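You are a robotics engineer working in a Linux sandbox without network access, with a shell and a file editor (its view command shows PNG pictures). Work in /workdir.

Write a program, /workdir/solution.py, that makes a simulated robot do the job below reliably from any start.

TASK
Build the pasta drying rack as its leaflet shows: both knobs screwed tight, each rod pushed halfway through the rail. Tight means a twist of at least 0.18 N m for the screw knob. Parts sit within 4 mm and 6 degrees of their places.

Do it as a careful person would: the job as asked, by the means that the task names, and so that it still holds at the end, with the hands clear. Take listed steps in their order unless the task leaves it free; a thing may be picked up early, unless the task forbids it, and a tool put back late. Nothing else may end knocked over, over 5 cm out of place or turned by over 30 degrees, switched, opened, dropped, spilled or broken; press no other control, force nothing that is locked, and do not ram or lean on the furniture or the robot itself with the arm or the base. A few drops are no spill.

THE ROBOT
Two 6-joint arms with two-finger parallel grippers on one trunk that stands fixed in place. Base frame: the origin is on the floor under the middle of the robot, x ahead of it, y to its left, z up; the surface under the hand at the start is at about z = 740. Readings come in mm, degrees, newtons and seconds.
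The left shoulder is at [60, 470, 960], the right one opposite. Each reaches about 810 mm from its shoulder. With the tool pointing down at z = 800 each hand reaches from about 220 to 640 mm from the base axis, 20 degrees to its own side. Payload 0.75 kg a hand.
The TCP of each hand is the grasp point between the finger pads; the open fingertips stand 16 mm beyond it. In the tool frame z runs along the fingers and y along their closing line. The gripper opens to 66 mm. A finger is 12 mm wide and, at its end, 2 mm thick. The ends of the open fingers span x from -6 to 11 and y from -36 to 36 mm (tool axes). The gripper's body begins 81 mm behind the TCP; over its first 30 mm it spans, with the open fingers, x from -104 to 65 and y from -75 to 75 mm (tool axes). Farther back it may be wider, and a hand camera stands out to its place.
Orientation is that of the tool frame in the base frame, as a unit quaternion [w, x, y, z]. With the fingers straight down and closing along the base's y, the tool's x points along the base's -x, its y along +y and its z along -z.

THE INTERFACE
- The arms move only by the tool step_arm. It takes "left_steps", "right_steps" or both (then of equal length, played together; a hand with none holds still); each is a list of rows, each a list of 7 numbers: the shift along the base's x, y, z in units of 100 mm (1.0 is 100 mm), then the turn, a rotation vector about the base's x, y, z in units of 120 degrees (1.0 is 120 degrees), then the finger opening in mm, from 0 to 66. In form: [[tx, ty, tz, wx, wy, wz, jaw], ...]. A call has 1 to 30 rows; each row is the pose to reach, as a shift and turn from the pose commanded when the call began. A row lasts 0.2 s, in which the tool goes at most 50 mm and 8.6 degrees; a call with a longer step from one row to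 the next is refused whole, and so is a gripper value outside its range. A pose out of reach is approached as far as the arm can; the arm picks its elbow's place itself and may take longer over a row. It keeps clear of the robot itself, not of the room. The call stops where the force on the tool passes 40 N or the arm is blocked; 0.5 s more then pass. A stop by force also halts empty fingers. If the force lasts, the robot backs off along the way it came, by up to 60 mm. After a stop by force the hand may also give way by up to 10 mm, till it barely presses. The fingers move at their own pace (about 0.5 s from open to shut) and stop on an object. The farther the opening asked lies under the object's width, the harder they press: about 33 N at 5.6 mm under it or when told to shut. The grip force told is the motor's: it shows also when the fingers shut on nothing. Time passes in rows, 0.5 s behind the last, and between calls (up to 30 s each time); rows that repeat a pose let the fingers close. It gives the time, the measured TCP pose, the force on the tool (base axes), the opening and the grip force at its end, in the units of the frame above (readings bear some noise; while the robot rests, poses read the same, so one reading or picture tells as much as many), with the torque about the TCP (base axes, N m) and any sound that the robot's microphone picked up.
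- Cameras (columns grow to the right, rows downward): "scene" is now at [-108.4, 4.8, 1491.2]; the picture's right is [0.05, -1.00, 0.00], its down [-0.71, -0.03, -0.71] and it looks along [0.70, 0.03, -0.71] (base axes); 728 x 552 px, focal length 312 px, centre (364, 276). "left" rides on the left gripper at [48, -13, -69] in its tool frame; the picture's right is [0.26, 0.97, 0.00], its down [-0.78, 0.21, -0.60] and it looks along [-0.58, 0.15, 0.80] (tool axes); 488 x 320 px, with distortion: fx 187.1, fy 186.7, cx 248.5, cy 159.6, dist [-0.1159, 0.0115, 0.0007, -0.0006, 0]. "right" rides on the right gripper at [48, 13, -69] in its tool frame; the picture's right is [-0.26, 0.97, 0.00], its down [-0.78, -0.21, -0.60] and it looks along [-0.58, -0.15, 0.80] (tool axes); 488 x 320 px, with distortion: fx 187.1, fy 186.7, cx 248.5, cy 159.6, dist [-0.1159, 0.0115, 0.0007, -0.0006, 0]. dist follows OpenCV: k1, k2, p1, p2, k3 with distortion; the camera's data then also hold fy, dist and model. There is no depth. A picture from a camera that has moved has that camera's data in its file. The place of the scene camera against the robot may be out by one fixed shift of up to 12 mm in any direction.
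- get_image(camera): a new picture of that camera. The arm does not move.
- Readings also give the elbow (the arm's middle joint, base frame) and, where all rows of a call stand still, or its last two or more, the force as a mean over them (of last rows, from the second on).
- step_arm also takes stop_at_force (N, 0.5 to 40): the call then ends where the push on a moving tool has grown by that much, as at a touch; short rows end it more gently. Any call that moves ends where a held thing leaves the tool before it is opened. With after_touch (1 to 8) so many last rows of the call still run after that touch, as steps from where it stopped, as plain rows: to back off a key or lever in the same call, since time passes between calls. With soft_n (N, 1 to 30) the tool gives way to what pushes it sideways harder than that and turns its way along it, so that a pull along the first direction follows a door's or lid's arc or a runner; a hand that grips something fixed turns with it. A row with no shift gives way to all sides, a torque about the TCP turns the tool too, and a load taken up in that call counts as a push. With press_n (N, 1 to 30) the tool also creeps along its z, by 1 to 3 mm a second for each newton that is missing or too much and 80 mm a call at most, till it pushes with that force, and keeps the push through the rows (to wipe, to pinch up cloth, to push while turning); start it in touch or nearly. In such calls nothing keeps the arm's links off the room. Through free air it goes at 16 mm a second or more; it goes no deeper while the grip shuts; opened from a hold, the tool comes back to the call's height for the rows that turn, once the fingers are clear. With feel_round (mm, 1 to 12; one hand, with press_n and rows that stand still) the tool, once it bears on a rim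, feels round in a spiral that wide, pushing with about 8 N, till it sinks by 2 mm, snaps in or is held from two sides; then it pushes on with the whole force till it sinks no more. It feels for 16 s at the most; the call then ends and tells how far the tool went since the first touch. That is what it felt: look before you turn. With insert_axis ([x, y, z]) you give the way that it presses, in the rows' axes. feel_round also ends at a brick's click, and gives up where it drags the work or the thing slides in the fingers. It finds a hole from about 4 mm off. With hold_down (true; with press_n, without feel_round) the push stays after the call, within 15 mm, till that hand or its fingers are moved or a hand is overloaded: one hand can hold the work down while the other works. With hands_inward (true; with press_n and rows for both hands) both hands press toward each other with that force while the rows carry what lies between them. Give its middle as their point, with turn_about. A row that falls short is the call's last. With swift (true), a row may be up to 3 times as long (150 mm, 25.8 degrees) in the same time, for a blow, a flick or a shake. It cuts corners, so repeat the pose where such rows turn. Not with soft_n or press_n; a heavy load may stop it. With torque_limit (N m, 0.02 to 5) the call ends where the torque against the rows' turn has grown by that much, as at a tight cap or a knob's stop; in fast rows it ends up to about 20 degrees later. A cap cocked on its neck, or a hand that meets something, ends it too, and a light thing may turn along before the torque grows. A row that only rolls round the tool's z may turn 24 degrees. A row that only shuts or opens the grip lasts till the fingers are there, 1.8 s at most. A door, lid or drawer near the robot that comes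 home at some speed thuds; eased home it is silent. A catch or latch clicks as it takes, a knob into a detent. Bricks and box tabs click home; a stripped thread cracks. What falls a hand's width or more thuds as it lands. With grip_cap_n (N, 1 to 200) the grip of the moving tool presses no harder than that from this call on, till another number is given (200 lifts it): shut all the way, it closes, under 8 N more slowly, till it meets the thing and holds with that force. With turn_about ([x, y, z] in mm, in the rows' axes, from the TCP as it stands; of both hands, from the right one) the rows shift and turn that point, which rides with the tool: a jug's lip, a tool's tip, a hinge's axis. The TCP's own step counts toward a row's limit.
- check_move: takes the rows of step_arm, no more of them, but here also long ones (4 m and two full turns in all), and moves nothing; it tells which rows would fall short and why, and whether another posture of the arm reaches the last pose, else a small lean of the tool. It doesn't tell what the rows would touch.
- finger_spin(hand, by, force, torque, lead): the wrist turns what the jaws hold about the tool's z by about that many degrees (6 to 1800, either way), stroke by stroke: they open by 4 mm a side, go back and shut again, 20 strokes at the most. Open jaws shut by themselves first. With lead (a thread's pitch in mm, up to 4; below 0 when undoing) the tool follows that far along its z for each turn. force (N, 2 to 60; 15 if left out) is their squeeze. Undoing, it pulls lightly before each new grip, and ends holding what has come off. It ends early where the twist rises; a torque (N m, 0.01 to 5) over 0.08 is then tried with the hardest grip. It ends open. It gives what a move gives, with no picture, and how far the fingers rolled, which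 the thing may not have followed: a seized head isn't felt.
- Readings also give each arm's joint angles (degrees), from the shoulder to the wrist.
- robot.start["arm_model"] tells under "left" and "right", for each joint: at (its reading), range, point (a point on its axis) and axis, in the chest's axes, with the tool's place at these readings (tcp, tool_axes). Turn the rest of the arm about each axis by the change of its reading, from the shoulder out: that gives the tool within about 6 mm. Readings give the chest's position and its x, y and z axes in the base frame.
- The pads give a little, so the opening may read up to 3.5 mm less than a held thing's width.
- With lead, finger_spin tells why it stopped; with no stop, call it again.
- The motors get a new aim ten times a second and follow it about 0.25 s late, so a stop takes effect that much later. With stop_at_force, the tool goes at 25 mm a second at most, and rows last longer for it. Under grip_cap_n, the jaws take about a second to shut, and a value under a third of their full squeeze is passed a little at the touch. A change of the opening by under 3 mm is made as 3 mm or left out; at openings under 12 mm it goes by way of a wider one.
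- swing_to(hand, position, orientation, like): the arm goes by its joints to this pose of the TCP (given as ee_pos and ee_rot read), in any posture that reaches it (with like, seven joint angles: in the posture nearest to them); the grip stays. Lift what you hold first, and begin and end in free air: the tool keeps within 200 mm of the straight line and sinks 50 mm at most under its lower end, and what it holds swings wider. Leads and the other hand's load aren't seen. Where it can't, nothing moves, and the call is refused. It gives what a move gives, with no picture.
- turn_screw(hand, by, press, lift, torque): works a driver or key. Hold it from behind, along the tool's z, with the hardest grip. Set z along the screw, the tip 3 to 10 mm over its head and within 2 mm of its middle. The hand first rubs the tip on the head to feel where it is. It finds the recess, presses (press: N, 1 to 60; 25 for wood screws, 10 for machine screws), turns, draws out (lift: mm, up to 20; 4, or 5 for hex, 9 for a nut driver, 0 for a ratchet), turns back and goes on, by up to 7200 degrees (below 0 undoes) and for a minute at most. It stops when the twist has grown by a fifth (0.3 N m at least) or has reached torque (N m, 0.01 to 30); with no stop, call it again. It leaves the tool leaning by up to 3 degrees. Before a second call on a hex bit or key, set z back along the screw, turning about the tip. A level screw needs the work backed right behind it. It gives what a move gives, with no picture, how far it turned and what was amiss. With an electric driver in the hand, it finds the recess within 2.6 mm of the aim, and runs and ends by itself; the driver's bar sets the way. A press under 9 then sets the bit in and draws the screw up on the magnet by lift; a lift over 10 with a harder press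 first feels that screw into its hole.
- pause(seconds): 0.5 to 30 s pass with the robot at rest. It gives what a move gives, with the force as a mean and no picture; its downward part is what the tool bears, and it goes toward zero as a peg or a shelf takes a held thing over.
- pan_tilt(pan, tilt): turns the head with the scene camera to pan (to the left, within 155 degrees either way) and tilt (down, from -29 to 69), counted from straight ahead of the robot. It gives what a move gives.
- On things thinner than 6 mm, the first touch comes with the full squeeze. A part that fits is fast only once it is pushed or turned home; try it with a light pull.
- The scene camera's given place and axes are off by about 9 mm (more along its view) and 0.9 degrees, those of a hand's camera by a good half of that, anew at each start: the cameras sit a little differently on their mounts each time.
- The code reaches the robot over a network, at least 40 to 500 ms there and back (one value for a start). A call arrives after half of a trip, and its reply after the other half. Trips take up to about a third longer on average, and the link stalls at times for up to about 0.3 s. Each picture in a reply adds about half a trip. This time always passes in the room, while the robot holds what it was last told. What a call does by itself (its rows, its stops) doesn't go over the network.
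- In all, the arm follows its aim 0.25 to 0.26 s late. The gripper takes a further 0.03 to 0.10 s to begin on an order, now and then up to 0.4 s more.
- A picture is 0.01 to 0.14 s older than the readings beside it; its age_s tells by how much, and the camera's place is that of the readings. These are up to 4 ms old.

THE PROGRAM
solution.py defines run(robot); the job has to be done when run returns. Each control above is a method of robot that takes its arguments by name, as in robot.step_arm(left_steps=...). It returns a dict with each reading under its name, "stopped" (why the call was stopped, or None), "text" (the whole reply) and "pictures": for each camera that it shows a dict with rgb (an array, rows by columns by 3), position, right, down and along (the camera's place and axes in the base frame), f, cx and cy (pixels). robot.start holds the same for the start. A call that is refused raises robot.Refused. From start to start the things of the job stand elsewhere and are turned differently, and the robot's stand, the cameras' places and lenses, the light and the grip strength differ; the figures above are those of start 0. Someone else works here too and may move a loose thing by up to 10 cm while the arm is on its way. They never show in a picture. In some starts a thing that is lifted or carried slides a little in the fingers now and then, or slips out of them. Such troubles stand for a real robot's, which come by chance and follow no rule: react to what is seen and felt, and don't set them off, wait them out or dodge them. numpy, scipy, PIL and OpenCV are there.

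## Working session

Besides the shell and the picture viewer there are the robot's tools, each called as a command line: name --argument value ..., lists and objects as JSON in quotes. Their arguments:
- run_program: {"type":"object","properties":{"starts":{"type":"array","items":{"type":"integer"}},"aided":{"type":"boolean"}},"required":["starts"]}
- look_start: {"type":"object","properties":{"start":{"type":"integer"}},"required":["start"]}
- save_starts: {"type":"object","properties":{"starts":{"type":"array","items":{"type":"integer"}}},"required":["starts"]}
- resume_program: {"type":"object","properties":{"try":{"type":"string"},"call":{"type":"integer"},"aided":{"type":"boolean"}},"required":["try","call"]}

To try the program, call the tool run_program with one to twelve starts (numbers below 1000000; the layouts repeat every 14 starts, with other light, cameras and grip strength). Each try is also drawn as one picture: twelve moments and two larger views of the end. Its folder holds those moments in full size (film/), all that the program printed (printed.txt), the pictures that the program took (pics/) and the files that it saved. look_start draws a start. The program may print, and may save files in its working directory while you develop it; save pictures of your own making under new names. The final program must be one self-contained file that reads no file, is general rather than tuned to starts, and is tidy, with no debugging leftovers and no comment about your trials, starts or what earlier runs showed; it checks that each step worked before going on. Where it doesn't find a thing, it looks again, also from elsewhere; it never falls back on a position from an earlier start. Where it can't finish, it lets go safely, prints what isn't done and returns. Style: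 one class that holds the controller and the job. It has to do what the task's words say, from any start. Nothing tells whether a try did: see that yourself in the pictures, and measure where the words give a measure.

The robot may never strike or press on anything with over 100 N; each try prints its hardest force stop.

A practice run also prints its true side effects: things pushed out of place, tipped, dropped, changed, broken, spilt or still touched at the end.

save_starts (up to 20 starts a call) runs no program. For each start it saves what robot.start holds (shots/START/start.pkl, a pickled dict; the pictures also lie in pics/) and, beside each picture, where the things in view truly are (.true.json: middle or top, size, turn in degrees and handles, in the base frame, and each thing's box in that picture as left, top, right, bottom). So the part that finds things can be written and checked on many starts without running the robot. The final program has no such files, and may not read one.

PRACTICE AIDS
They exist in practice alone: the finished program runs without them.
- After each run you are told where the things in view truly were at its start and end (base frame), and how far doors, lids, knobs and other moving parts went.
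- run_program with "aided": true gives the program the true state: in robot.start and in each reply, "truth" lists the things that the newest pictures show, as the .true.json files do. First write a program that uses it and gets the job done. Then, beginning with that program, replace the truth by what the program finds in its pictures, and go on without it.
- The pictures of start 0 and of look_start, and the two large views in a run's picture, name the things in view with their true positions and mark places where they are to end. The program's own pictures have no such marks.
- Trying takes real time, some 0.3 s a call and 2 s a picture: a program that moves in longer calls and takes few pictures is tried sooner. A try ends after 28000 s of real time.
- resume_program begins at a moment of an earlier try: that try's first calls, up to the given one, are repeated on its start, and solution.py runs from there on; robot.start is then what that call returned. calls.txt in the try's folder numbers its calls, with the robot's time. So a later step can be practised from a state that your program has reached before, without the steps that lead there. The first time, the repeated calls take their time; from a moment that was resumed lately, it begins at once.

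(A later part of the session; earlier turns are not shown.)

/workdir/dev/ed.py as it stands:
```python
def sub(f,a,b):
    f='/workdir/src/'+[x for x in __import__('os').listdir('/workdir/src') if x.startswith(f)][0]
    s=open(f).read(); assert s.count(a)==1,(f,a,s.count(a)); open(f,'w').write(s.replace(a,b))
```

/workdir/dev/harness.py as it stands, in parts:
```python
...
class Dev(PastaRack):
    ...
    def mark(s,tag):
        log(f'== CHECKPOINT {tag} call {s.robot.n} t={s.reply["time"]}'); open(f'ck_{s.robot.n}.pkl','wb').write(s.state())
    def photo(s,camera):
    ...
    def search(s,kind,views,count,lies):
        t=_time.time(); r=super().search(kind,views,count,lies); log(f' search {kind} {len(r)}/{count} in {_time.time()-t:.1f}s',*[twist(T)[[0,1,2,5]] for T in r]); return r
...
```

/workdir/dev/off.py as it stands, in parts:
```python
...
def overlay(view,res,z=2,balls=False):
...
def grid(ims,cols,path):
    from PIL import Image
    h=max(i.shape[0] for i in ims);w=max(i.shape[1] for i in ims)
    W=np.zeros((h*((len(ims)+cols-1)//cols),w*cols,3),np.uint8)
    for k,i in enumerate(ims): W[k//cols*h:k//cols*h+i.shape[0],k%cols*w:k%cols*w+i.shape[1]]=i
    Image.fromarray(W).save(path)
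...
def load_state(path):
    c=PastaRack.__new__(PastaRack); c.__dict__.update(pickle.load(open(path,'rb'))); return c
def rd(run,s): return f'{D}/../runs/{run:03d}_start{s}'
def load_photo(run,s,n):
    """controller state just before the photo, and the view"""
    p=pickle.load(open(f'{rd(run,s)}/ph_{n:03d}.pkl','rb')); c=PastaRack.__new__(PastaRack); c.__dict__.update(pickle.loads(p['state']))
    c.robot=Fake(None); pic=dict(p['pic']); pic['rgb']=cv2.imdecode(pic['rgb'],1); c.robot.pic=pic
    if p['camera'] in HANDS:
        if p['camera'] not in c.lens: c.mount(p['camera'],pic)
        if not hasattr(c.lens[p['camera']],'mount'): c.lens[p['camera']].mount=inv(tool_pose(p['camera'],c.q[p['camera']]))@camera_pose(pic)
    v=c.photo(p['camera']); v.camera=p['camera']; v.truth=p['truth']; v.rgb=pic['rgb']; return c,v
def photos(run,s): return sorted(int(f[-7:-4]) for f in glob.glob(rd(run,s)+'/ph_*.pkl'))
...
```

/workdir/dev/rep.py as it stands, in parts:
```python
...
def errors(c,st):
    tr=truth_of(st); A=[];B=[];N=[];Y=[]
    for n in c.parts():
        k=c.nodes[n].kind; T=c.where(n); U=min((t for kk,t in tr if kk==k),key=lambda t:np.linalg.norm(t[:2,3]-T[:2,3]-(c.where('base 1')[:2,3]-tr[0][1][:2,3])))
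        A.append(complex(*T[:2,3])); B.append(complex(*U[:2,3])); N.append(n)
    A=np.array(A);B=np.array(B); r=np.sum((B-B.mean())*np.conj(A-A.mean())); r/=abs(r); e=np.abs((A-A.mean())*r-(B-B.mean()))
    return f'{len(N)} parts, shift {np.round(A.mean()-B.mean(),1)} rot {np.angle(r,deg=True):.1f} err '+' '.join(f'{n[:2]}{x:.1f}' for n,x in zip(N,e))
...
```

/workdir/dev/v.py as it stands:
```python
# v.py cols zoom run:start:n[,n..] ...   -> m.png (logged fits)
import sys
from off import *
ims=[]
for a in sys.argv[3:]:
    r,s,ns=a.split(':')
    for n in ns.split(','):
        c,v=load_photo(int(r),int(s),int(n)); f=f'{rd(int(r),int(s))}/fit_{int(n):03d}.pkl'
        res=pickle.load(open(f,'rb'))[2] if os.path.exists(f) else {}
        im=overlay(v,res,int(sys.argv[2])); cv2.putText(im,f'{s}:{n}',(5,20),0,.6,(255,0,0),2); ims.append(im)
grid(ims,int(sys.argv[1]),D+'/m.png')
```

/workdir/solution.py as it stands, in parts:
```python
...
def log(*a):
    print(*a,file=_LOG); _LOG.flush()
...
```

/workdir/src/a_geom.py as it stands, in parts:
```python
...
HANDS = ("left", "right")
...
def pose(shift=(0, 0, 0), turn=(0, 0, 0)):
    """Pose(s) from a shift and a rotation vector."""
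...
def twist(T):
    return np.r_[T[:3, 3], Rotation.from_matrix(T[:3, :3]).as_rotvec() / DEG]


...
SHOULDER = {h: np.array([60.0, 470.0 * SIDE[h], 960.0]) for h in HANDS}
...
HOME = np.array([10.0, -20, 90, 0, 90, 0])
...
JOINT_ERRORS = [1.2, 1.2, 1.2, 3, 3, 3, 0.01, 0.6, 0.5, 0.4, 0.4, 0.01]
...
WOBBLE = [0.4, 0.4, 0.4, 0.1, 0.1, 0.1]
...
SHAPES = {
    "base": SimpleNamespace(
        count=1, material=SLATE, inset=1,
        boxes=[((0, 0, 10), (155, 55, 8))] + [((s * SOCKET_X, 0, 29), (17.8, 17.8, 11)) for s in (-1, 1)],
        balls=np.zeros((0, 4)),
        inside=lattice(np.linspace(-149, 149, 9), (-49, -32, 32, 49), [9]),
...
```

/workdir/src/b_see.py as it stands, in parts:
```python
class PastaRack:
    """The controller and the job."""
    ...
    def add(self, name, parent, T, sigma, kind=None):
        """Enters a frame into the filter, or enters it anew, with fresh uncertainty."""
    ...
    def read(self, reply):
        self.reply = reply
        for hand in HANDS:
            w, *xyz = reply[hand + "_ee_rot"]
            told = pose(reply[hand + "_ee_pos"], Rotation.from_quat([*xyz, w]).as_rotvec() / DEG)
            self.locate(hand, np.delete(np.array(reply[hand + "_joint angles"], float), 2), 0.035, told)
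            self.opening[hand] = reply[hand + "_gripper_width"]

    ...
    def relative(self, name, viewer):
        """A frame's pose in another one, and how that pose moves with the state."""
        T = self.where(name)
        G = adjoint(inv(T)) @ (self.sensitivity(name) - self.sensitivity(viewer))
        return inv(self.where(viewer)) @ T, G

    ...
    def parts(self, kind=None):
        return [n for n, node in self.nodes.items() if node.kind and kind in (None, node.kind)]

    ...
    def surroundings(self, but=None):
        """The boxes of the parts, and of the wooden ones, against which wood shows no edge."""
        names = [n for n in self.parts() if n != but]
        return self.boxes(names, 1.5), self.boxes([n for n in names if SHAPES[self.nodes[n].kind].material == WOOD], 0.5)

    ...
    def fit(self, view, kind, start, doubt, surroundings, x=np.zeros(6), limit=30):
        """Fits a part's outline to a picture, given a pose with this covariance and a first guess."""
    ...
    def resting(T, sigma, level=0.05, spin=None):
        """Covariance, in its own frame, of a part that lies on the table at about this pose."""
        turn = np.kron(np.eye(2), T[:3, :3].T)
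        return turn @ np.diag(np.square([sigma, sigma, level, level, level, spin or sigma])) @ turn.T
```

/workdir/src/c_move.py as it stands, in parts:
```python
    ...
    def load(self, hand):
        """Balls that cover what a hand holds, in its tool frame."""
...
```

```bash
cd /workdir; cat dev/off.py; ls runs/022_start23 | head -20; ls runs; du -sh runs; df -h /workdir | tail -1
```

```text
# offline helpers
import pickle, json, glob, time, os
D=os.path.dirname(os.path.abspath(__file__))
exec(''.join(open(f).read() for f in sorted(glob.glob(D+'/../src/[a-z]_*.py'))))
np.set_printoptions(suppress=True,linewidth=220,precision=2)
class Fake:
    def __init__(s,start): s.start=start
    def get_image(s,camera): return {'pictures':{camera:s.pic}}
def start_of(s): return pickle.load(open(f'{D}/../shots/{s}/start.pkl','rb'))
KIND={'slate base':'base','square post':'post','drilled rail':'rail','screw knob':'knob','drying rod':'rod'}
def truth_parts(things):
    out=[]
    for t in things:
        k=KIND.get(t['name'])
        if not k: continue
        c=t['centre']; z={'rail':752,'rod':758}.get(k,740)
        out.append((k,pose([c[0],c[1],z],[0,0,t['yaw']+(90 if k=='rod' else 0)])))
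    return out
def truth_of(s): return truth_parts(json.load(open(f'{D}/../shots/{s%14}/pics/000_scene.true.json'))['things'])
def overlay(view,res,z=2,balls=False):
    im=np.clip(view.image*200,0,255).astype(np.uint8); im=cv2.resize(im,None,fx=z,fy=z,interpolation=cv2.INTER_CUBIC)
    for f in res.values():
        if not f.shown: continue
        for uv,g,b in zip(f.uv,f.good,getattr(f,'bad',~f.good)): cv2.circle(im,tuple(int(v) for v in (uv+.5)*z),1,((0,255,0) if getattr(f,'seen',1) else (0,200,255)) if g else (255,0,0) if b else (255,255,0),-1)
    if balls:
        P=carry(inv(view.T),view.balls[:,:3])
        for p,r in zip(P,view.balls[:,3]):
            if p[2]<=r*.5: continue
            u=unit(p); a=unit(np.cross(u,[0,1,0.01])); b=np.cross(u,a); d=np.linalg.norm(p)
            if d<=r: continue
            t=np.linspace(0,2*np.pi,40)[:,None]; c=u*np.sqrt(d*d-r*r)+r*(np.cos(t)*a+np.sin(t)*b)
            ok=c[:,2]>.3*np.linalg.norm(c,axis=1)
            if ok.sum()>2: cv2.polylines(im,[((project(view.lens,c[ok])+.5)*z).astype(np.int32)],False,(0,150,255),1)
    return im
def grid(ims,cols,path):
    from PIL import Image
    h=max(i.shape[0] for i in ims);w=max(i.shape[1] for i in ims)
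    W=np.zeros((h*((len(ims)+cols-1)//cols),w*cols,3),np.uint8)
    for k,i in enumerate(ims): W[k//cols*h:k//cols*h+i.shape[0],k%cols*w:k%cols*w+i.shape[1]]=i
    Image.fromarray(W).save(path)
def world(s):
    c=PastaRack(Fake(start_of(s)))
    for h in HANDS: c.mount(h,c.robot.start['pictures'][h]); c.q[h]=HOME.copy()
    cnt={}
    for k,T in truth_of(s):
        cnt[k]=cnt.get(k,0)+1; c.add(f'{k} {cnt[k]}',None,T,[.5]*6,k)
    c.place_rest()
    return c
def load_state(path):
    c=PastaRack.__new__(PastaRack); c.__dict__.update(pickle.load(open(path,'rb'))); return c
def rd(run,s): return f'{D}/../runs/{run:03d}_start{s}'
def load_photo(run,s,n):
    """controller state just before the photo, and the view"""
    p=pickle.load(open(f'{rd(run,s)}/ph_{n:03d}.pkl','rb')); c=PastaRack.__new__(PastaRack); c.__dict__.update(pickle.loads(p['state']))
    c.robot=Fake(None); pic=dict(p['pic']); pic['rgb']=cv2.imdecode(pic['rgb'],1); c.robot.pic=pic
    if p['camera'] in HANDS:
        if p['camera'] not in c.lens: c.mount(p['camera'],pic)
        if not hasattr(c.lens[p['camera']],'mount'): c.lens[p['camera']].mount=inv(tool_pose(p['camera'],c.q[p['camera']]))@camera_pose(pic)
    v=c.photo(p['camera']); v.camera=p['camera']; v.truth=p['truth']; v.rgb=pic['rgb']; return c,v
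def photos(run,s): return sorted(int(f[-7:-4]) for f in glob.glob(rd(run,s)+'/ph_*.pkl'))
def scatter(series,title,w=320,h=300):
    im=np.full((h,w,3),255,np.uint8); xs=np.concatenate([s[0] for s in series]); ys=np.concatenate([s[1] for s in series])
    (x0,x1),(y0,y1)=np.percentile(xs,[0,100])+[-1e-6,1e-6],np.percentile(ys,[0.5,99.5])+[-1e-6,1e-6]
    fx=lambda x:int(35+(x-x0)/(x1-x0)*(w-45)); fy=lambda y:int(h-20-(y-y0)/(y1-y0)*(h-45))
    for lo,hi,ax in ((x0,x1,0),(y0,y1,1)):
        st=min(s for s in (.01,.02,.05,.1,.2,.5,1,2,5,10,20,50,100,200,1e9) if (hi-lo)/s<7)
        for t in np.arange(np.ceil(lo/st)*st,hi,st):
            if ax: cv2.line(im,(35,fy(t)),(w,fy(t)),(210,)*3); cv2.putText(im,f'{t:.3g}' if abs(t)>1e-9 else '0',(0,fy(t)+4),0,.38,(0,0,0))
            else: cv2.line(im,(fx(t),20),(fx(t),h-20),(210,)*3); cv2.putText(im,f'{t:.3g}' if abs(t)>1e-9 else '0',(fx(t)-10,h-5),0,.38,(0,0,0))
    for x,y,c in series:
        for a,b in zip(x,y): cv2.circle(im,(fx(a),fy(b)),2,c,-1)
    cv2.putText(im,title,(60,14),0,.45,(0,0,0)); return im
def scan_views(run,st,first=0):
    """state at the end of the overview that starts after call `first`, and its views"""
    V=[]; started=False
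    for n in photos(run,st):
        if n<=first: continue
        c,v=load_photo(run,st,n); f=f'{rd(run,st)}/fit_{n:03d}.pkl'
        if v.camera=='scene' and not started: started=True; continue
        if not started: continue
        v.fits=c.track(v,c.parts(),{}); v.n=n
        if pickle.load(open(f,'rb'))[2]: V.append(v)
        if v.camera=='scene': return c,V
def err_to_truth(c,st,kind,T):
    tr=truth_of(st); shift=c.where('base 1')[:2,3]-tr[0][1][:2,3]
    return min(np.linalg.norm(t[:2,3]+shift-T[:2,3]) for k,t in tr if k==kind)
calls.txt
ck_101.pkl
ck_133.pkl
ck_152.pkl
ck_185.pkl
ck_223.pkl
ck_311.pkl
ck_326.pkl
ck_366.pkl
ck_385.pkl
ck_39.pkl
ck_398.pkl
ck_425.pkl
ck_43.pkl
ck_458.pkl
ck_465.pkl
ck_49.pkl
ck_5.pkl
ck_537.pkl
ck_563.pkl
002_start1
003_start0
004_start0
005_start0
005_start11
005_start7
006_start0
006_start11
006_start2
006_start7
007_start0
007_start3
008_start0
008_start11
008_start3
008_start7
009_start0
009_start13
009_start3
009_start5
010_start0
011_start0
011_start2
011_start5
011_start8
012_start0
012_start2
012_start5
012_start8
013_start0
014_start0
015_start0
016_start0
017_start0
018_start0
019_start0
020_start15
020_start16
020_start17
020_start19
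020_start22
020_start23
020_start26
020_start27
021_start30
021_start31
021_start32
021_start33
021_start34
021_start35
021_start36
021_start37
021_start38
021_start39
021_start40
021_start41
022_start17
022_start19
022_start23
022_start27
3.5G	runs
/dev/vda        252G  5.9G   76G   8% /
```

```bash
cd /workdir/dev; python3 v.py 3 1 22:23:247,289,294,297,300,304,306,308,311 ; python3 - <<'E'
from PIL import Image
im=Image.open('m.png'); print(im.size)
E
```

```text
(1464, 960)
```

View /workdir/dev/m.png

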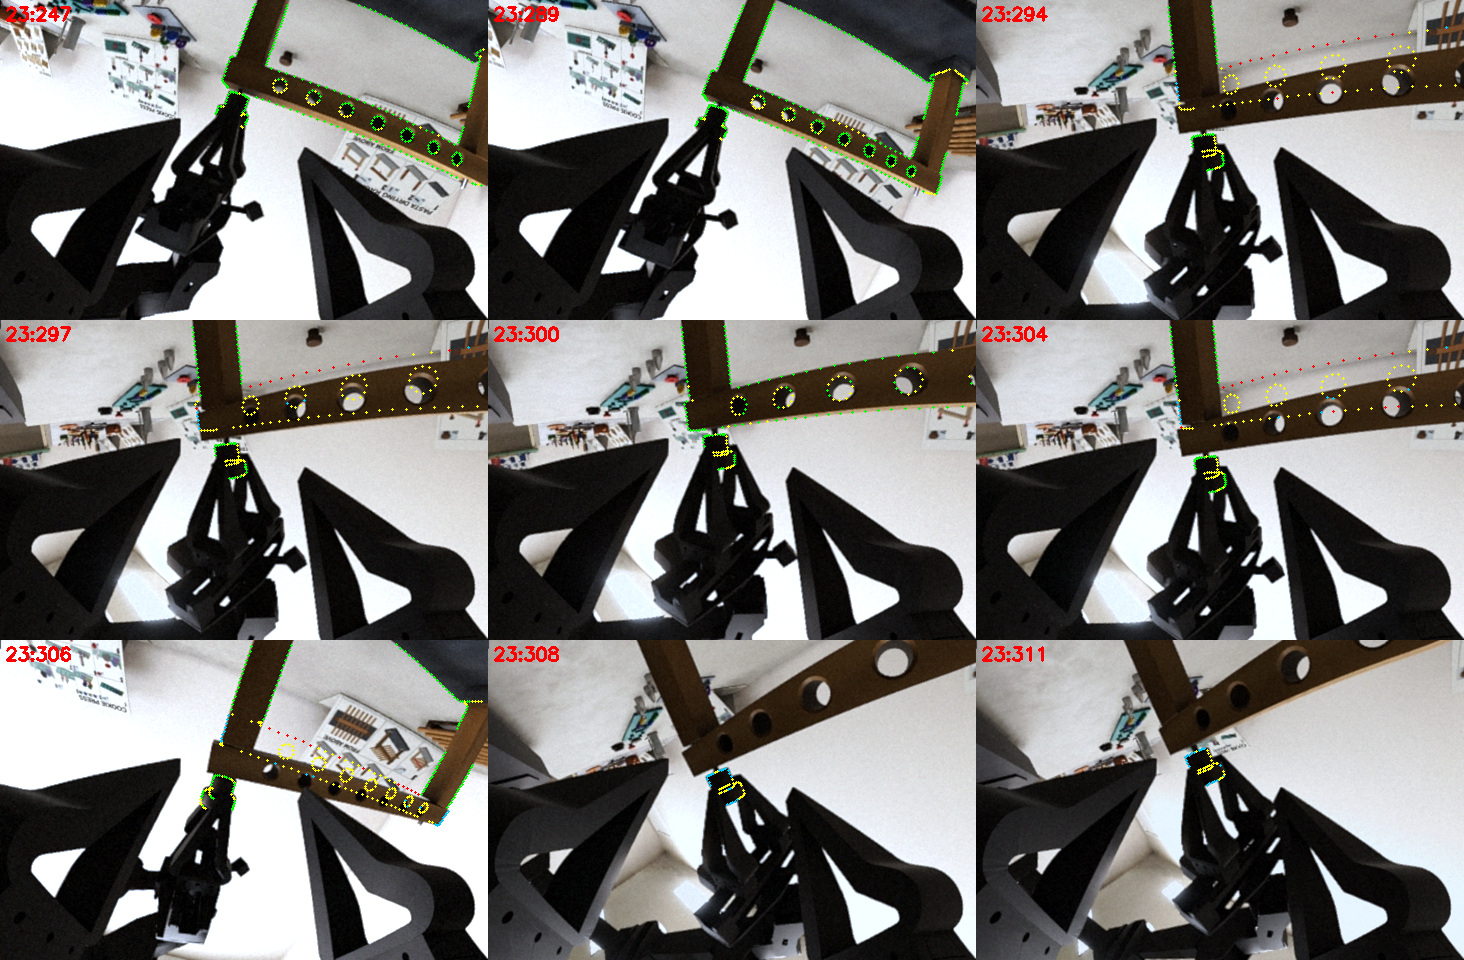

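```bash
cd /workdir; for d in runs/020_start* runs/022_start1*; do echo "## $d"; awk '/CHECKPOINT/{p=($0~/set_knob|tighten/)} p&&/offset|final|CHECKPOINT|SETBACK|stroke|torque/' $d/log.txt | sed 's/  */ /g; s/\[ /[/g; s/== CHECKPOINT//; s/ sd .*//; s/ t=.*//' | awk '/stroke/{s++; next} {printf "%s |", (s? " (" s " strokes)" : "") $0; s=0} END{print ""}' | cut -c1-1300; done
```

```text
## runs/020_start15
 set_knob call 222 | offset [2.5 -0.6 21.6 -0.3 -0.6 -0. ] | offset [1.1 -0.5 11.2 -0.2 -0.5 -0.4] | offset [0.4 -1.3 -1.2 -0. -0.2 0.2] | offset [0.9 -1.2 -1.1 -0.1 -0.4 0.3] | final [-0.1 0.2 -1.2 -0.6 -0.2 0.4] | tighten knob 2 call 254 | (7 strokes) #301 step_arm TEXT ['stopped in row 5 (right hand): the torque grew by the amount asked; the commanded pose is now the measured one'] | (1 strokes) torque 0.2092029235324713 28.7 [3.3 1.4 -0.5 -0.2 0.4 23.4] | torque 0.38132124176857995 29.4 [0.2 0.8 -1.3 0.1 0.2 23.4] | final [0. 0. 173.5 0. 0. -0. ] | set_knob call 322 | set_knob call 342 | offset [0.7 -1.1 20.3 0.1 -0.1 0.6] | offset [-0.1 -0.1 9.9 -0.3 -0.3 0.2] | offset [-0.3 0.8 -0. 0.1 -0.1 -0. ] | offset [-0.3 1.3 0. 0.5 -0.2 0.1] | final [0.7 0.2 -0.7 -0.3 -1.2 -0.5] | tighten knob 1 call 374 | (7 strokes) #420 step_arm TEXT ['stopped in row 6 (left hand): the torque grew by the amount asked; the commanded pose is now the measured one'] | (1 strokes) torque 0.3587076005883335 30.4 [-0.3 -1. 1.7 0.1 0.2 22.1] | final [0.1 -0.1 172.6 0. 0.1 0. ] |
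## runs/020_start16
 set_knob call 212 | offset [-1.2 -0.8 21.2 0.1 -0.1 0.5] | offset [-1.3 -0.6 10.4 -0.2 -0.1 -0. ] | offset [-0.3 -2. -1.2 -1.1 -0.6 -0.1] | offset [-0.2 -0.7 -1.2 -0.4 -0.9 0. ] | final [0.3 -0.3 -0.8 -0.4 -0.9 -0. ] | tighten knob 2 call 243 | (7 strokes) #286 step_arm TEXT ['stopped in row 6 (right hand): the torque grew by the amount asked; the commanded pose is now the measured one'] | (1 strokes) torque 0.30368578678381664 30.1 [1.9 0.9 -0.9 0. 0.2 22.5] | final [-0.1 -0.2 172.8 0.1 -0. -0. ] | set_knob call 297 | offset [-0.1 1. 20.2 -0.3 0. 0.4] | offset [2.5 0.3 11.9 -0.9 4.6 0.4] | offset [-0.1 -0.3 -0.8 0.8 -1. 0.4] | offset [-0.9 0.3 -0.9 -0. 0.4 0.3] | final [-0. 0. -0.8 0. 0.1 0.3] | tighten knob 1 call 328 | (7 strokes) #376 step_arm TEXT ['stopped in row 6 (left hand): the torque grew by the amount asked; the commanded pose is now the measured one'] | (1 strokes) torque 0.27975729229971896 30.3 [0.8 0.2 -1.5 -0.1 0.4 22.6] | final [0.2 -0.1 172.8 0. 0.1 -0. ] |
## runs/020_start17
 set_knob call 230 | offset [-0.2 2.1 21. 0.4 0.4 -0.3] | offset [-0.6 -1.5 9.9 -0.3 -0.3 -0. ] | offset [-0.7 -1.1 -0.6 -0.5 -0.6 -0.1] | offset [0.1 -0.2 -0.7 -0.4 -0.1 0. ] | final [0.3 -0. -0.5 -0.6 -0.5 0.2] | tighten knob 1 call 262 | (7 strokes) #303 step_arm TEXT ['stopped in row 6 (right hand): the torque grew by the amount asked; the commanded pose is now the measured one'] | (1 strokes) torque 0.2731854112511484 29.3 [2.9 1.5 0. -0.1 0.2 23.3] | final [-0.2 0.1 172.4 -0. -0.1 0. ] | set_knob call 314 | set_knob call 337 | offset [0. 0.5 20.4 3.7 -0.4 0.3] | offset [1.1 -1.9 10.5 -4.5 -1.1 0.1] | offset [-0.2 -1.6 0.3 -0.1 0. 0. ] | offset [5.5 -1.4 -0.9 -1.7 1.2 -1. ] | final [0.1 0.6 0.3 -1.6 -0.1 -1. ] | tighten knob 2 call 371 | (7 strokes) #413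 step_arm TEXT ['stopped in row 6 (left hand): the torque grew by the amount asked; the commanded pose is now the measured one'] | (1 strokes) torque 0.1403065869429192 28.1 [4.2 3.2 -5.6 0.4 1.1 23.7] | torque 0.364522076694482 28.8 [3.9 2.7 -0.4 -0.2 0.9 23.4] | final [0. -0.2 173.8 0.1 0. -0. ] |
## runs/020_start19

## runs/020_start22
 set_knob call 297 | offset [-0.2 -0.4 19.3 0. 0.6 0. ] | offset [0. -0.4 9.4 -0.2 0.5 -0. ] | offset [0. 1.1 -0.6 -0.1 -0. 0.2] | offset [0.4 0.6 -0.7 0.2 -0.2 -0.3] | final [0.3 -0.4 -0.8 0.3 -0.7 -0.3] | tighten knob 1 call 332 | (7 strokes) #377 step_arm TEXT ['stopped in row 6 (right hand): the torque grew by the amount asked; the commanded pose is now the measured one'] | (1 strokes) torque 0.493967956308517 30.0 [1.2 1.2 -0.1 -0.2 0.4 22. ] | final [-0.2 -0.2 172.6 -0. -0. 0. ] | set_knob call 388 |SETBACK the knob 2 is not where it was | set_knob call 407 |SETBACK the knob 2 is not where it was | set_knob call 426 | offset [-0.3 1. 21. -0.4 0.1 0.1] | offset [0.9 1.7 5.6 0.1 -0. -0. ] | offset [0.5 0.9 -0.3 0.1 -0.1 -0.1] | offset [0.3 0.7 -0.4 1.2 -0.8 0. ] | final [0.4 0.1 -0.7 0.5 -0.3 -0. ] | tighten knob 2 call 458 | (7 strokes) #501 step_arm TEXT ['stopped in row 6 (left hand): the torque grew by the amount asked; the commanded pose is now the measured one'] | (1 strokes) torque 0.5492017162030562 30.4 [-0.2 -1. -0.5 -0. 0.3 21.3] | final [-0.2 0.1 173. -0.1 -0.1 -0. ] |
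## runs/020_start23
 set_knob call 243 | offset [0.8 -1.8 22. -0.5 -0.3 0.2] | offset [-0. -0.2 9.3 -0. -0.1 0.2] | offset [0.9 -1.2 0.4 -0.4 -0.4 0.2] | offset [0.6 -1. 0.2 -0.6 -0.5 0.2] | final [0.8 -0.7 0.8 0. -1. 0.4] | tighten knob 1 call 275 | (7 strokes) #319 step_arm TEXT ['stopped in row 6 (right hand): the torque grew by the amount asked; the commanded pose is now the measured one'] | (1 strokes) torque 0.46108557704550257 30.2 [-0.9 -0.7 -0.3 -0.1 0.1 21.9] | final [0. 0.3 173.6 -0.1 -0. -0. ] | set_knob call 330 | set_knob call 348 | set_knob call 364 | set_knob call 380 | set_knob call 396 | set_knob call 413 | set_knob call 430 | set_knob call 446 | set_knob call 463 | set_knob call 479 | set_knob call 495 | set_knob call 511 | set_knob call 527 | set_knob call 543 | set_knob call 559 |
## runs/020_start26
 set_knob call 196 | offset [-4.3 3.3 21.7 0.1 -0. -0. ] | offset [4.4 -0.1 13.7 -0.4 4.7 -0. ] | offset [-0.3 1. 1.5 0.6 1.2 0.2] | offset [0.2 1.1 1.4 0.7 0.7 0.4] | final [-0.7 0.9 0.5 0.8 0.7 0.2] | tighten knob 2 call 228 | (7 strokes) #273 step_arm TEXT ['stopped in row 6 (right hand): the torque grew by the amount asked; the commanded pose is now the measured one'] | (1 strokes) torque 0.6059762362336997 30.1 [-0.9 -1. 0.1 -0. 0. 21. ] | final [-0. 0. 173.9 0. -0. -0. ] | set_knob call 285 | offset [-0. 2.3 19.5 0.1 0.1 0.4] | offset [-0.4 -0.3 7.5 0.2 -0.2 0.2] | offset [-0. -0.7 -0.6 0.3 0.1 -0.1] | offset [0.7 -0.3 -0.7 0.3 -0. -0.1] | final [-0.1 0. -0.7 -0.1 -0.3 -0.1] | tighten knob 1 call 318 | (7 strokes) #363 step_arm TEXT ['stopped in row 6 (left hand): the torque grew by the amount asked; the commanded pose is now the measured one'] | (1 strokes) torque 0.5499304839829932 30.1 [-0.8 -1.3 -1.6 -0.2 -0.1 21.3] | final [-0.1 -0.3 172. 0.1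 -0.1 0. ] |
## runs/020_start27
 set_knob call 235 |SETBACK the knob 2 is not where it was | set_knob call 257 |SETBACK the knob 2 is not where it was | set_knob call 276 |SETBACK the knob 2 is not where it was | set_knob call 295 |SETBACK the knob 2 is not where it was | set_knob call 314 |SETBACK the knob 2 is not where it was | set_knob call 336 |SETBACK the knob 2 is not where it was | set_knob call 355 |SETBACK the knob 2 is not where it was | set_knob call 377 |SETBACK the knob 2 is not where it was | set_knob call 399 |SETBACK the knob 2 is not where it was | set_knob call 422 |SETBACK the knob 2 is not where it was | set_knob call 444 |SETBACK the knob 2 is not where it was | set_knob call 466 |SETBACK the knob 2 is not where it was | set_knob call 488 |SETBACK the knob 2 is not where it was |
## runs/022_start17
 set_knob call 205 | offset [-0.7 -0.9 21.9 -0.1 -0.1 -0.1] | offset [0.2 -0.8 10.3 -0.2 -0.1 -0.2] | offset [0.3 -0. 0.3 -0.1 -0.3 0. ] | offset [0.8 0.1 0.3 -0.1 -0.4 0. ] | final [-0.5 0.6 -0.1 0.7 1. -0.2] [0.5 0.4] | tighten knob 1 call 236 | (7 strokes) #280 step_arm TEXT ['stopped in row 6 (right hand): the torque grew by the amount asked; the commanded pose is now the measured one'] | (1 strokes) torque 0.40879849668878454 30.2 [-0.7 -0.4 -0.6 0.1 -0. 22.2] | final [0.1 0.1 174.6 -0. 0. 0. ] | set_knob call 291 | offset [1.3 -4.2 15. -0.5 0.7 0.5] | offset [0.6 -1.3 11.1 0.9 -0.5 0.2] | offset [-0.5 -0.1 -0.4 0.1 -0.1 0.5] | offset [2.2 2.4 -0.4 0.2 -0. 0.3] | final [0.6 1.1 -1.4 0.7 0.1 0.4] [0.7 0.5] | tighten knob 2 call 326 | (7 strokes) #372 step_arm TEXT ['stopped in row 6 (left hand): the torque grew by the amount asked; the commanded pose is now the measured one'] | (1 strokes) torque 0.3976075779873945 30.2 [-1.3 -0.9 1.8 -0.1 -0.3 22.2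] | final [-0. 0.3 173.8 -0.1 0. -0. ] |
## runs/022_start19
 set_knob call 243 | offset [2.3 -1.9 17.3 -3.1 -0.1 -0.2] | offset [0.9 1.1 11.5 3.4 -0.2 0.2] | offset [0.3 0.2 -0.6 -0.1 0. -0. ] | offset [0.1 -0.2 -0.6 -0.4 0. -0. ] | final [0.1 0.4 -0.8 0.5 -0.1 -0.2] [0.5 0.5] | tighten knob 2 call 278 | (7 strokes) #320 step_arm TEXT ['stopped in row 6 (right hand): the torque grew by the amount asked; the commanded pose is now the measured one'] | (1 strokes) torque 0.48742446221356694 30.1 [-1.1 0.4 1.4 -0.3 -0.2 21.6] | final [-0.1 0. 173.2 -0. -0. -0. ] | set_knob call 333 | offset [-1.8 0.8 21.3 -0.1 0.8 0.3] | offset [-0. -1.2 9.6 0.2 0.4 -0.1] | offset [0.9 0.4 -0.6 -0. -0.3 0. ] | offset [0.9 -0.1 -0.6 -0. 0.4 -0.4] | final [0.6 0. -0.7 -0.3 0.3 -0.4] [0.4 0.3] | tighten knob 1 call 369 | (7 strokes) #424 step_arm TEXT ['stopped in row 6 (left hand): the torque grew by the amount asked; the commanded pose is now the measured one'] | (1 strokes) torque 0.4635720872252157 30.1 [1.6 -0.6 0.2 -0.2 0.2 22.3] | final [0. -0.1 173. 0.1 -0. 0. ] |
```

```bash
cd /workdir/dev; cat crop.py; python3 crop.py 4 6 0.6 22:23:247:205:65:265:135 22:23:247:205:65:265:135:o 22:23:259:200:80:280:170 22:23:259:200:80:280:170:o 22:23:279:200:65:260:135 22:23:279:200:65:260:135:o 22:23:300:200:85:270:165 22:23:300:200:85:270:165:o
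```

```text
# crop.py cols zoom gamma run:start:n:x0:y0:x1:y1[:o] ...  -> m.png
import sys
from off import *
ims=[]; z=int(sys.argv[2]); g=float(sys.argv[3])
for a in sys.argv[4:]:
    a=a.split(':'); r,s,n,x0,y0,x1,y1=map(int,a[:7])
    c,v=load_photo(r,s,n); f=f'{rd(r,s)}/fit_{n:03d}.pkl'
    res=pickle.load(open(f,'rb'))[2] if len(a)>7 else {}
    v.image=np.maximum(v.image,0)**g
    im=overlay(v,res,z)[y0*z:y1*z,x0*z:x1*z].copy(); cv2.putText(im,f'{s}:{n}',(5,20),0,.6,(255,0,0),2); ims.append(im)
grid(ims,int(sys.argv[1]),D+'/m.png')
```

View /workdir/dev/m.png

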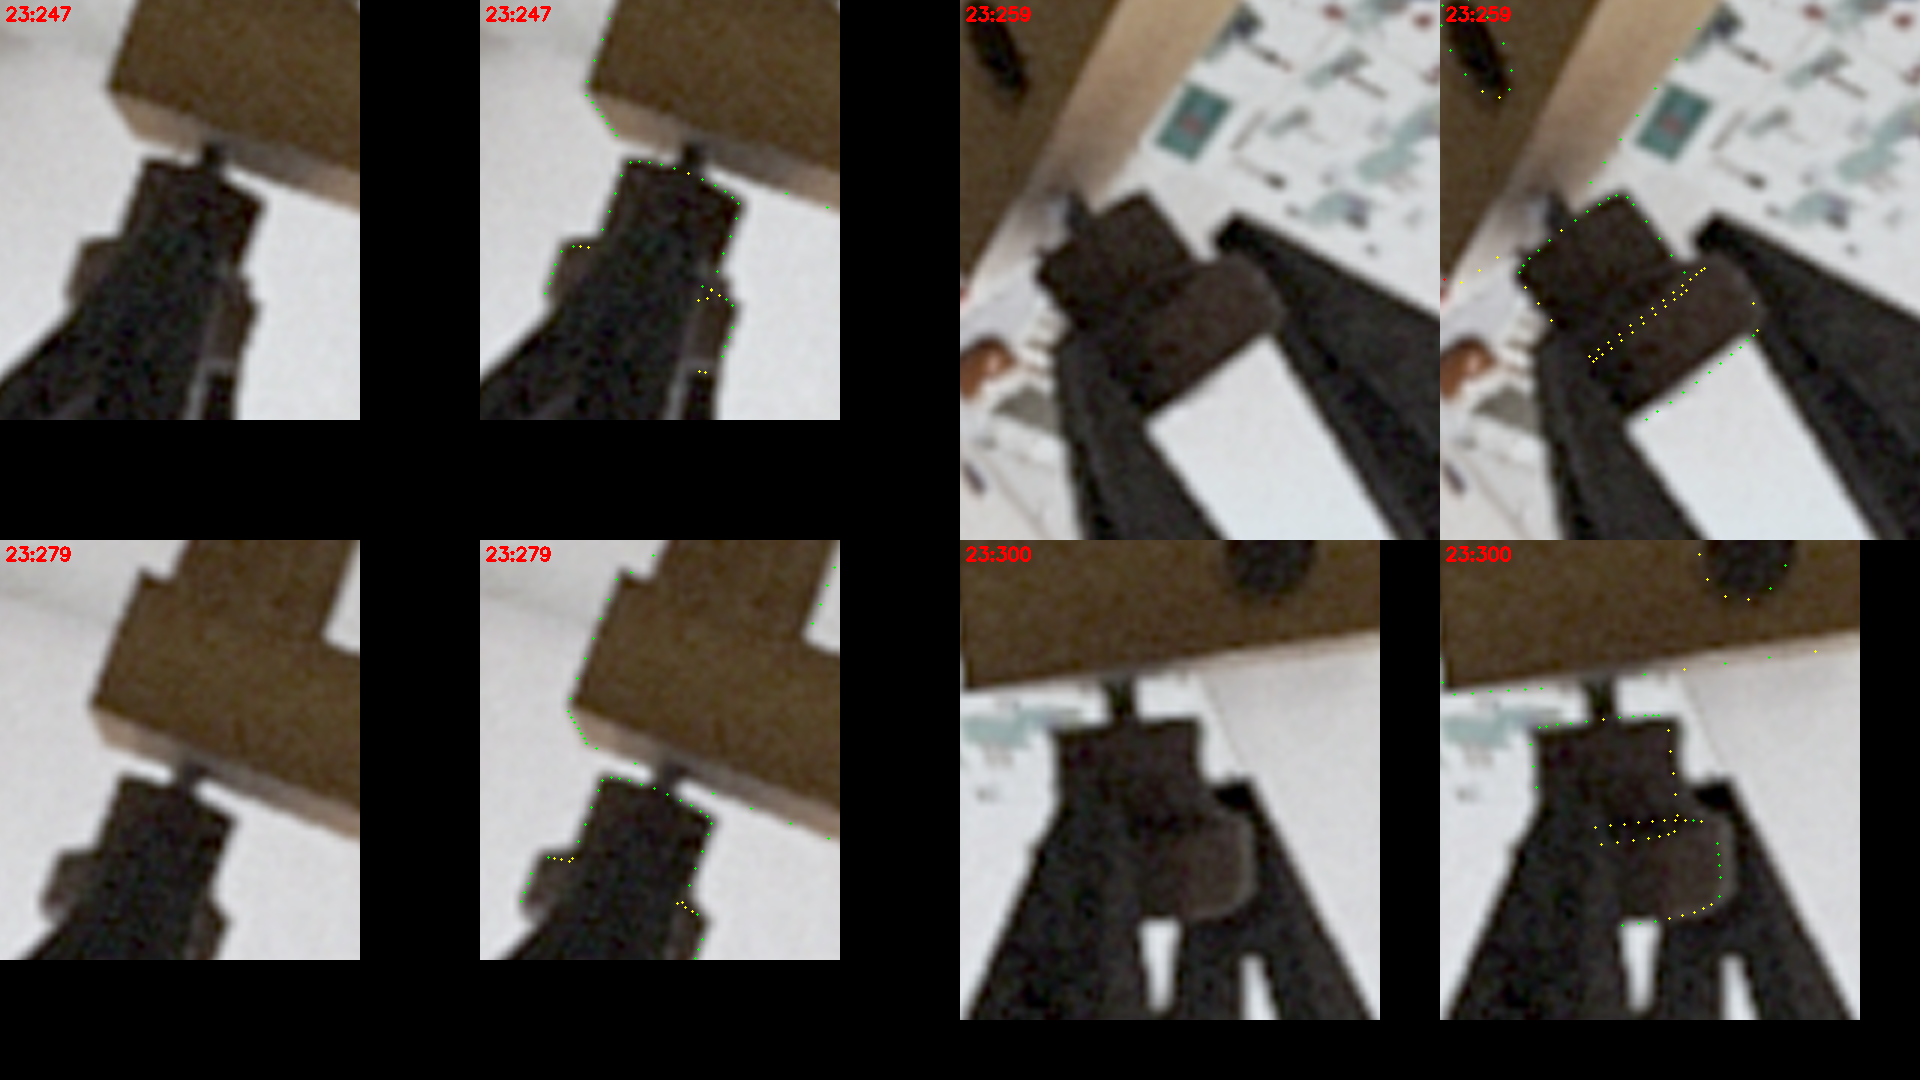

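```bash
cd /workdir/dev; cat > t48.py <<'E'
from off import *
for run,st,ns in ((22,23,(133,185,223,241,247,250,259,279)),):
    for n in ns:
        n=min(k for k in photos(run,st) if k>=n)
        c,v=load_photo(run,st,n)
        print(n,{p:twist(c.relative(p,'base 1')[0])[:5].round(1).tolist() for p in c.parts() if p[:4] in('post','rail','knob') and c.nodes[p].parent})
for run,st in ((22,17),(22,19)):
    import re
    for l in open(rd(run,st)+'/log.txt'):
        if 'CHECKPOINT tighten' in l or 'CHECKPOINT verify' in l:
            n=int(re.findall(r'call (\d+)',l)[0]); c=load_state(f'{rd(run,st)}/ck_{n}.pkl')
            print(st,n,{p:twist(c.relative(p,'base 1')[0])[:5].round(1).tolist() for p in c.parts() if p[:4] in('post','rail','knob') and c.nodes[p].parent})
E
python3 t48.py; cat ../runs/022_start17/printed.txt | tail -30
```

```text
133 {'post 1': [-131.7, 0.2, 18.0, 0.1, -0.0]}
185 {'post 1': [-130.5, -0.0, 18.2, 0.1, -0.2], 'post 2': [131.2, 0.6, 17.2, 0.6, 0.1]}
223 {'rail 1': [-2.6, -0.1, 180.8, 0.2, -0.4], 'post 1': [-130.5, -0.1, 18.1, 0.0, -0.3], 'post 2': [130.5, 0.1, 15.8, 0.1, -0.1]}
241 {'rail 1': [-1.3, -0.3, 180.7, -0.2, 0.0], 'post 1': [-130.6, -0.1, 18.1, 0.0, -0.3], 'post 2': [131.1, 0.0, 15.8, 0.4, -0.2], 'knob 2': [132.5, -0.2, 214.3, 0.0, -0.7]}
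247 {'rail 1': [-0.7, -0.2, 180.2, -0.8, -0.0], 'post 1': [-130.5, -0.1, 18.1, -0.0, -0.3], 'post 2': [130.5, 0.0, 15.8, 0.2, -0.2], 'knob 2': [129.8, 0.6, 198.0, -0.1, 0.2]}
250 {'rail 1': [-0.7, -0.2, 180.1, -1.1, 0.0], 'post 1': [-130.5, -0.1, 18.1, -0.0, -0.3], 'post 2': [130.4, 0.0, 15.8, 0.1, -0.2], 'knob 2': [132.7, 1.0, 219.1, -0.0, -0.4]}
259 {'rail 1': [-0.4, -0.3, 180.1, -1.2, -0.0], 'post 1': [-130.4, -0.1, 18.2, -0.0, -0.3], 'post 2': [130.2, 0.0, 15.9, 0.1, -0.2], 'knob 2': [129.1, 1.0, 197.9, -0.2, 0.3]}
279 {'rail 1': [-0.3, -0.4, 180.0, -1.1, 0.0], 'post 1': [-130.4, -0.1, 18.2, 0.0, -0.3], 'post 2': [129.9, -0.1, 15.9, -0.1, -0.2], 'knob 2': [129.8, 0.7, 197.8, -0.2, 0.3]}
17 236 {'rail 1': [1.0, 0.4, 180.0, -0.0, 0.8], 'post 1': [130.2, 0.1, 17.9, 0.0, 0.1], 'post 2': [-130.6, 0.2, 18.1, -0.1, 0.4], 'knob 1': [130.5, -1.0, 197.8, -0.9, 1.1]}
17 326 {'rail 1': [0.6, 0.1, 180.1, 0.0, 0.8], 'post 1': [130.2, -0.0, 18.0, 0.1, 0.1], 'post 2': [-130.2, 0.3, 18.0, 0.0, 0.2], 'knob 1': [130.3, -0.5, 192.9, 0.1, 0.2], 'knob 2': [-130.5, 0.8, 196.6, 0.7, 0.7]}
17 721 {'rail 1': [-0.1, 0.0, 180.4, -0.0, -1.1], 'post 1': [129.8, 0.1, 18.1, -0.1, 0.0], 'post 2': [-130.2, 0.1, 18.1, 0.0, 0.1], 'knob 1': [129.9, 0.1, 193.2, -0.0, 0.1], 'knob 2': [-129.8, 0.1, 191.7, -0.0, 0.2]}
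19 278 {'rail 1': [-1.0, 0.7, 180.6, 0.4, -0.1], 'post 1': [-129.8, 0.3, 18.1, -0.1, 0.0], 'post 2': [130.3, 0.1, 18.7, 0.0, -0.1], 'knob 2': [130.1, -0.4, 198.0, 0.2, -0.7]}
19 369 {'rail 1': [-0.8, 0.3, 180.7, 0.1, -0.1], 'post 1': [-129.7, 0.1, 18.1, -0.4, -0.1], 'post 2': [130.3, 0.0, 18.7, 0.1, -0.1], 'knob 1': [-131.4, 0.9, 197.4, -1.0, -0.1], 'knob 2': [130.0, -0.2, 192.1, 0.1, -0.1]}
19 753 {'rail 1': [-0.4, 0.1, 180.3, 0.1, -0.0], 'post 1': [-130.0, 0.0, 18.0, -0.2, -0.1], 'post 2': [130.2, -0.0, 18.5, -0.0, -0.1], 'knob 1': [-130.3, 0.3, 191.0, -0.1, -0.0], 'knob 2': [130.2, -0.0, 192.2, 0.0, 0.0]}
The rack is built.
real 1826 cpu 91
```

```bash
cd /workdir/dev; cat > t49.py <<'E'
from off import *
ims=[]
for d in sorted(glob.glob(D+'/../runs/02[012]_start*')):
    run,st=int(d.split('/')[-1][:3]),int(d.split('start')[-1])
    for n in photos(run,st)[:3]:
        p=pickle.load(open(f'{rd(run,st)}/ph_{n:03d}.pkl','rb'))
        if p['camera']!='scene': continue
        c,v=load_photo(run,st,n)
        old=PastaRack.tally; rec=[]
        def tally(f): r=old(f); rec.append(np.round(r,2).tolist()); return (r[0]+.2,r[1])
        c.tally=tally
        T=c.search('base',[v],1,SHAPES['base'].lies)
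        print(run,st,len(T),rec)
        if st==27 and run==22:
            f=c.fit(v,'base',T[0],c.resting(T[0],3),c.surroundings()); ims.append(overlay(v,{'b':f},3)[500:1200,600:1600])
        break
grid(ims,1,D+'/m.png')
E
python3 t49.py
```

```text
20 15 1 [[0.95, 0.0]]
20 16 0 [[0.81, 0.13], [0.81, 0.12], [0.59, 0.17], [0.81, 0.13], [0.81, 0.12], [0.81, 0.12], [0.7, 0.14], [0.59, 0.17], [0.55, 0.15]]
20 17 1 [[0.93, 0.01]]
20 19 1 [[0.92, 0.0]]
20 22 1 [[0.91, 0.0]]
20 23 1 [[0.84, 0.05], [0.84, 0.05], [0.84, 0.05], [0.47, 0.28], [0.84, 0.05], [0.36, 0.15], [0.84, 0.05], [0.84, 0.05], [0.49, 0.26]]
20 26 1 [[0.94, 0.0]]
20 27 1 [[0.69, 0.02], [0.68, 0.03], [0.68, 0.03], [0.69, 0.02], [0.7, 0.03], [0.35, 0.12], [0.3, 0.11], [0.35, 0.14], [0.39, 0.32]]
21 30 1 [[0.93, 0.0]]
21 31 1 [[0.94, 0.0]]
21 32 1 [[0.93, 0.0]]
21 33 1 [[0.8, 0.01]]
21 34 1 [[0.74, 0.03], [0.74, 0.03], [0.73, 0.0]]
21 35 1 [[0.93, 0.0]]
21 36 1 [[0.92, 0.0]]
21 37 1 [[0.72, 0.02]]
21 38 1 [[0.93, 0.0]]
21 39 1 [[0.92, 0.0]]
21 40 1 [[0.85, 0.01]]
21 41 1 [[0.74, 0.01]]
22 17 1 [[0.93, 0.01]]
22 19 1 [[0.92, 0.0]]
22 23 1 [[0.84, 0.05], [0.84, 0.05], [0.84, 0.05], [0.58, 0.21], [0.37, 0.17], [0.84, 0.05], [0.4, 0.15], [0.24, 0.24], [0.26, 0.2]]
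22 27 1 [[0.69, 0.02], [0.68, 0.03], [0.68, 0.03], [0.69, 0.02], [0.7, 0.03], [0.35, 0.12], [0.3, 0.11], [0.35, 0.14], [0.39, 0.32]]
```

View /workdir/dev/m.png

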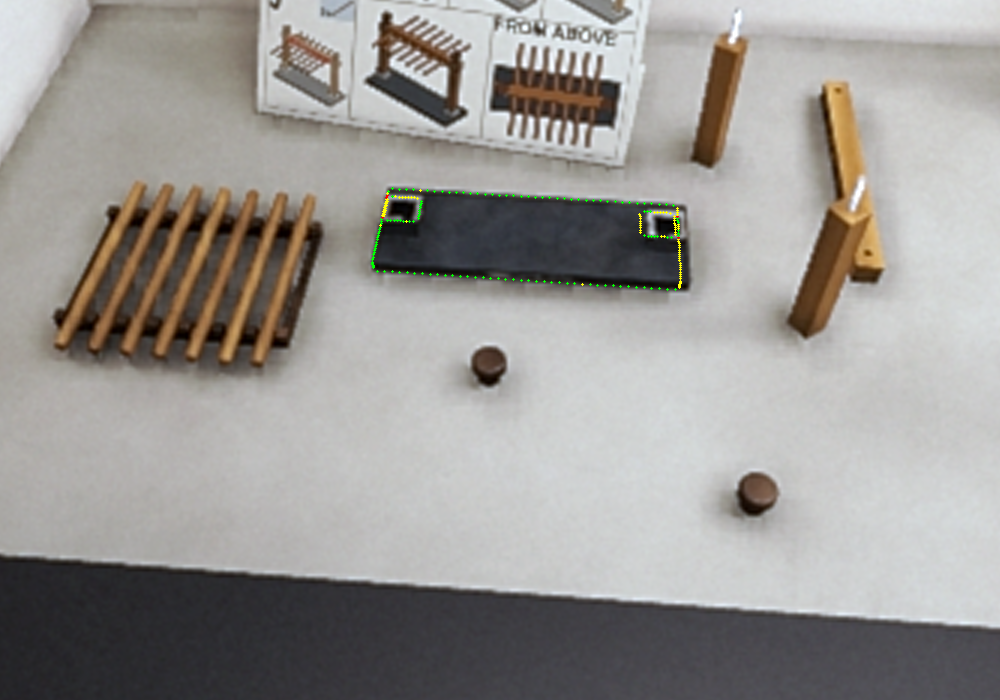

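```bash
cd /workdir/dev; cat > t49b.py <<'E'
from off import *
ims=[]
for run,st in ((20,16),(22,23)):
    for n in photos(run,st)[:3]:
        p=pickle.load(open(f'{rd(run,st)}/ph_{n:03d}.pkl','rb'))
        if p['camera']!='scene': continue
        c,v=load_photo(run,st,n)
        old=PastaRack.tally
        c.tally=lambda f:(old(f)[0],0)
        T=c.search('base',[v],1,SHAPES['base'].lies)
        f=c.fit(v,'base',T[0],c.resting(T[0],3),c.surroundings()); ims.append(overlay(v,{'b':f},3)[500:1100,700:1500])
        break
grid(ims,2,D+'/m.png')
E
python3 t49b.py
```

```text
(no output)
```

View /workdir/dev/m.png

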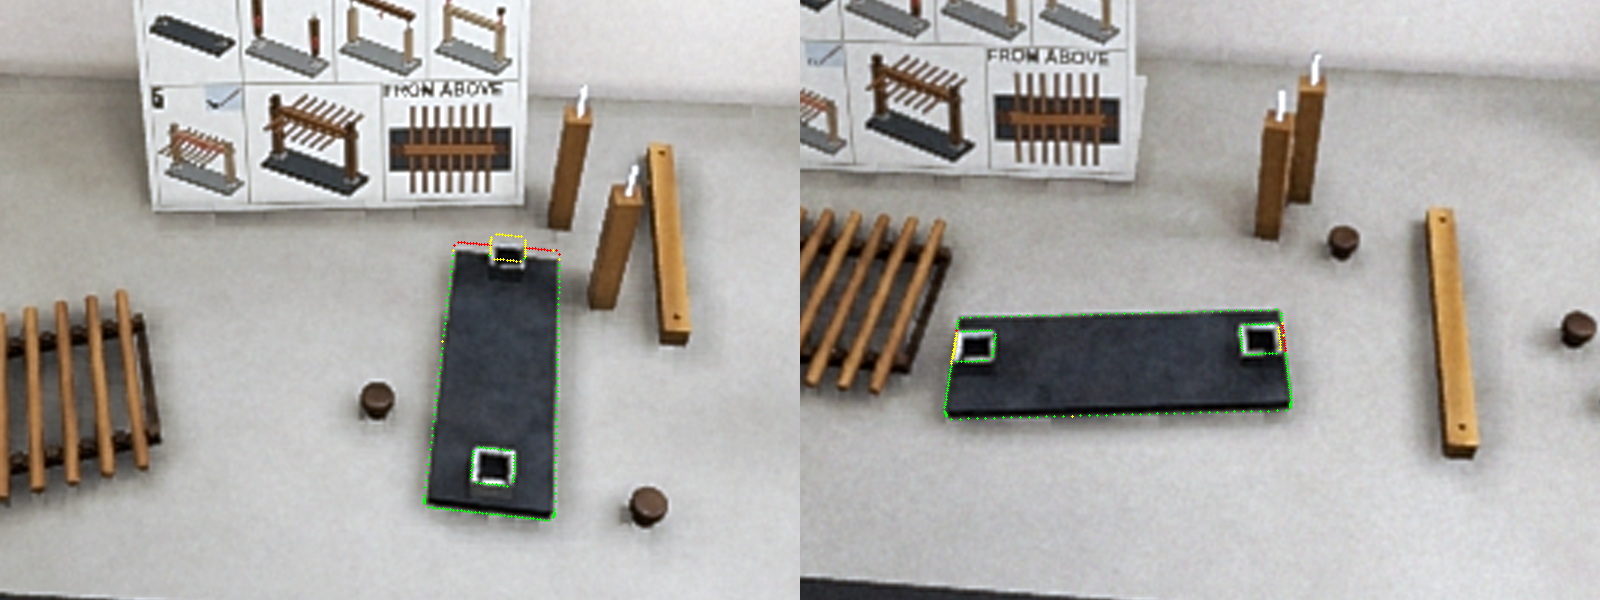

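```bash
cd /workdir/dev; cp -r ../src src_022; cat > p1.py <<'E'
from ed import sub
sub('b','''        self.q, self.opening, self.errors, self.visited = {}, {}, {}, {hand: [HOME] for hand in HANDS}
        for hand in HANDS:
            self.add(hand + " stand", None, pose(SHOULDER[hand]), [5, 5, 5, 0.3, 0.3, 0.01])
            self.add(hand, hand + " stand", pose(), WOBBLE)
            self.errors[hand] = self.add(hand + " joints", None, None, JOINT_ERRORS)
            self.errors[hand].value = np.zeros(12)
        self.read(robot.start)
        for hand in HANDS:
            self.mount(hand, robot.start["pictures"][hand])
''','''        self.q, self.opening, self.errors, self.visited = {}, {}, {}, {hand: [HOME] for hand in HANDS}
        self.uncalibrate()
        self.read(robot.start)
''')
sub('b','''    def mount(self, camera, picture):
''','''    def uncalibrate(self):
        """Takes the arms and the cameras for what they are told to be, with the errors that they may have."""
        self.lens.clear()
        for hand in HANDS:
            self.add(hand + " stand", None, pose(SHOULDER[hand]), [5, 5, 5, 0.3, 0.3, 0.01])
            self.add(hand, hand + " stand", pose(), WOBBLE)
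            self.errors[hand] = self.add(hand + " joints", None, None, JOINT_ERRORS)
            self.errors[hand].value = np.zeros(12)

    def mount(self, camera, picture):
''')
E
grep -n "mount\b\|mount(" ../src/*.py
```

```text
../src/b_see.py:23:            self.mount(hand, robot.start["pictures"][hand])
../src/b_see.py:39:    def mount(self, camera, picture):
../src/b_see.py:47:            self.lens[camera].mount = inv(tool_pose(camera, self.q[camera])) @ T
../src/b_see.py:48:            self.add(camera + " camera", camera, self.lens[camera].mount, [4, 4, 9, 0.5, 0.5, 0.5])
../src/b_see.py:157:            self.locate(camera, self.q[camera], 0.3, camera_pose(picture) @ inv(self.lens[camera].mount))
../src/b_see.py:159:            self.mount(camera, picture)
../src/c_move.py:201:        n, mount = 8000, self.nodes[hand + " camera"].T
../src/c_move.py:206:        q = self.reach(hand, pose(centres) @ R @ pose(-sight - mount[:3, 3]))
../src/c_move.py:212:                 for angles, T, balls in zip(q, self.true_links(hand, q)[:, 6] @ mount, self.balls(hand, q, OPEN))]
```

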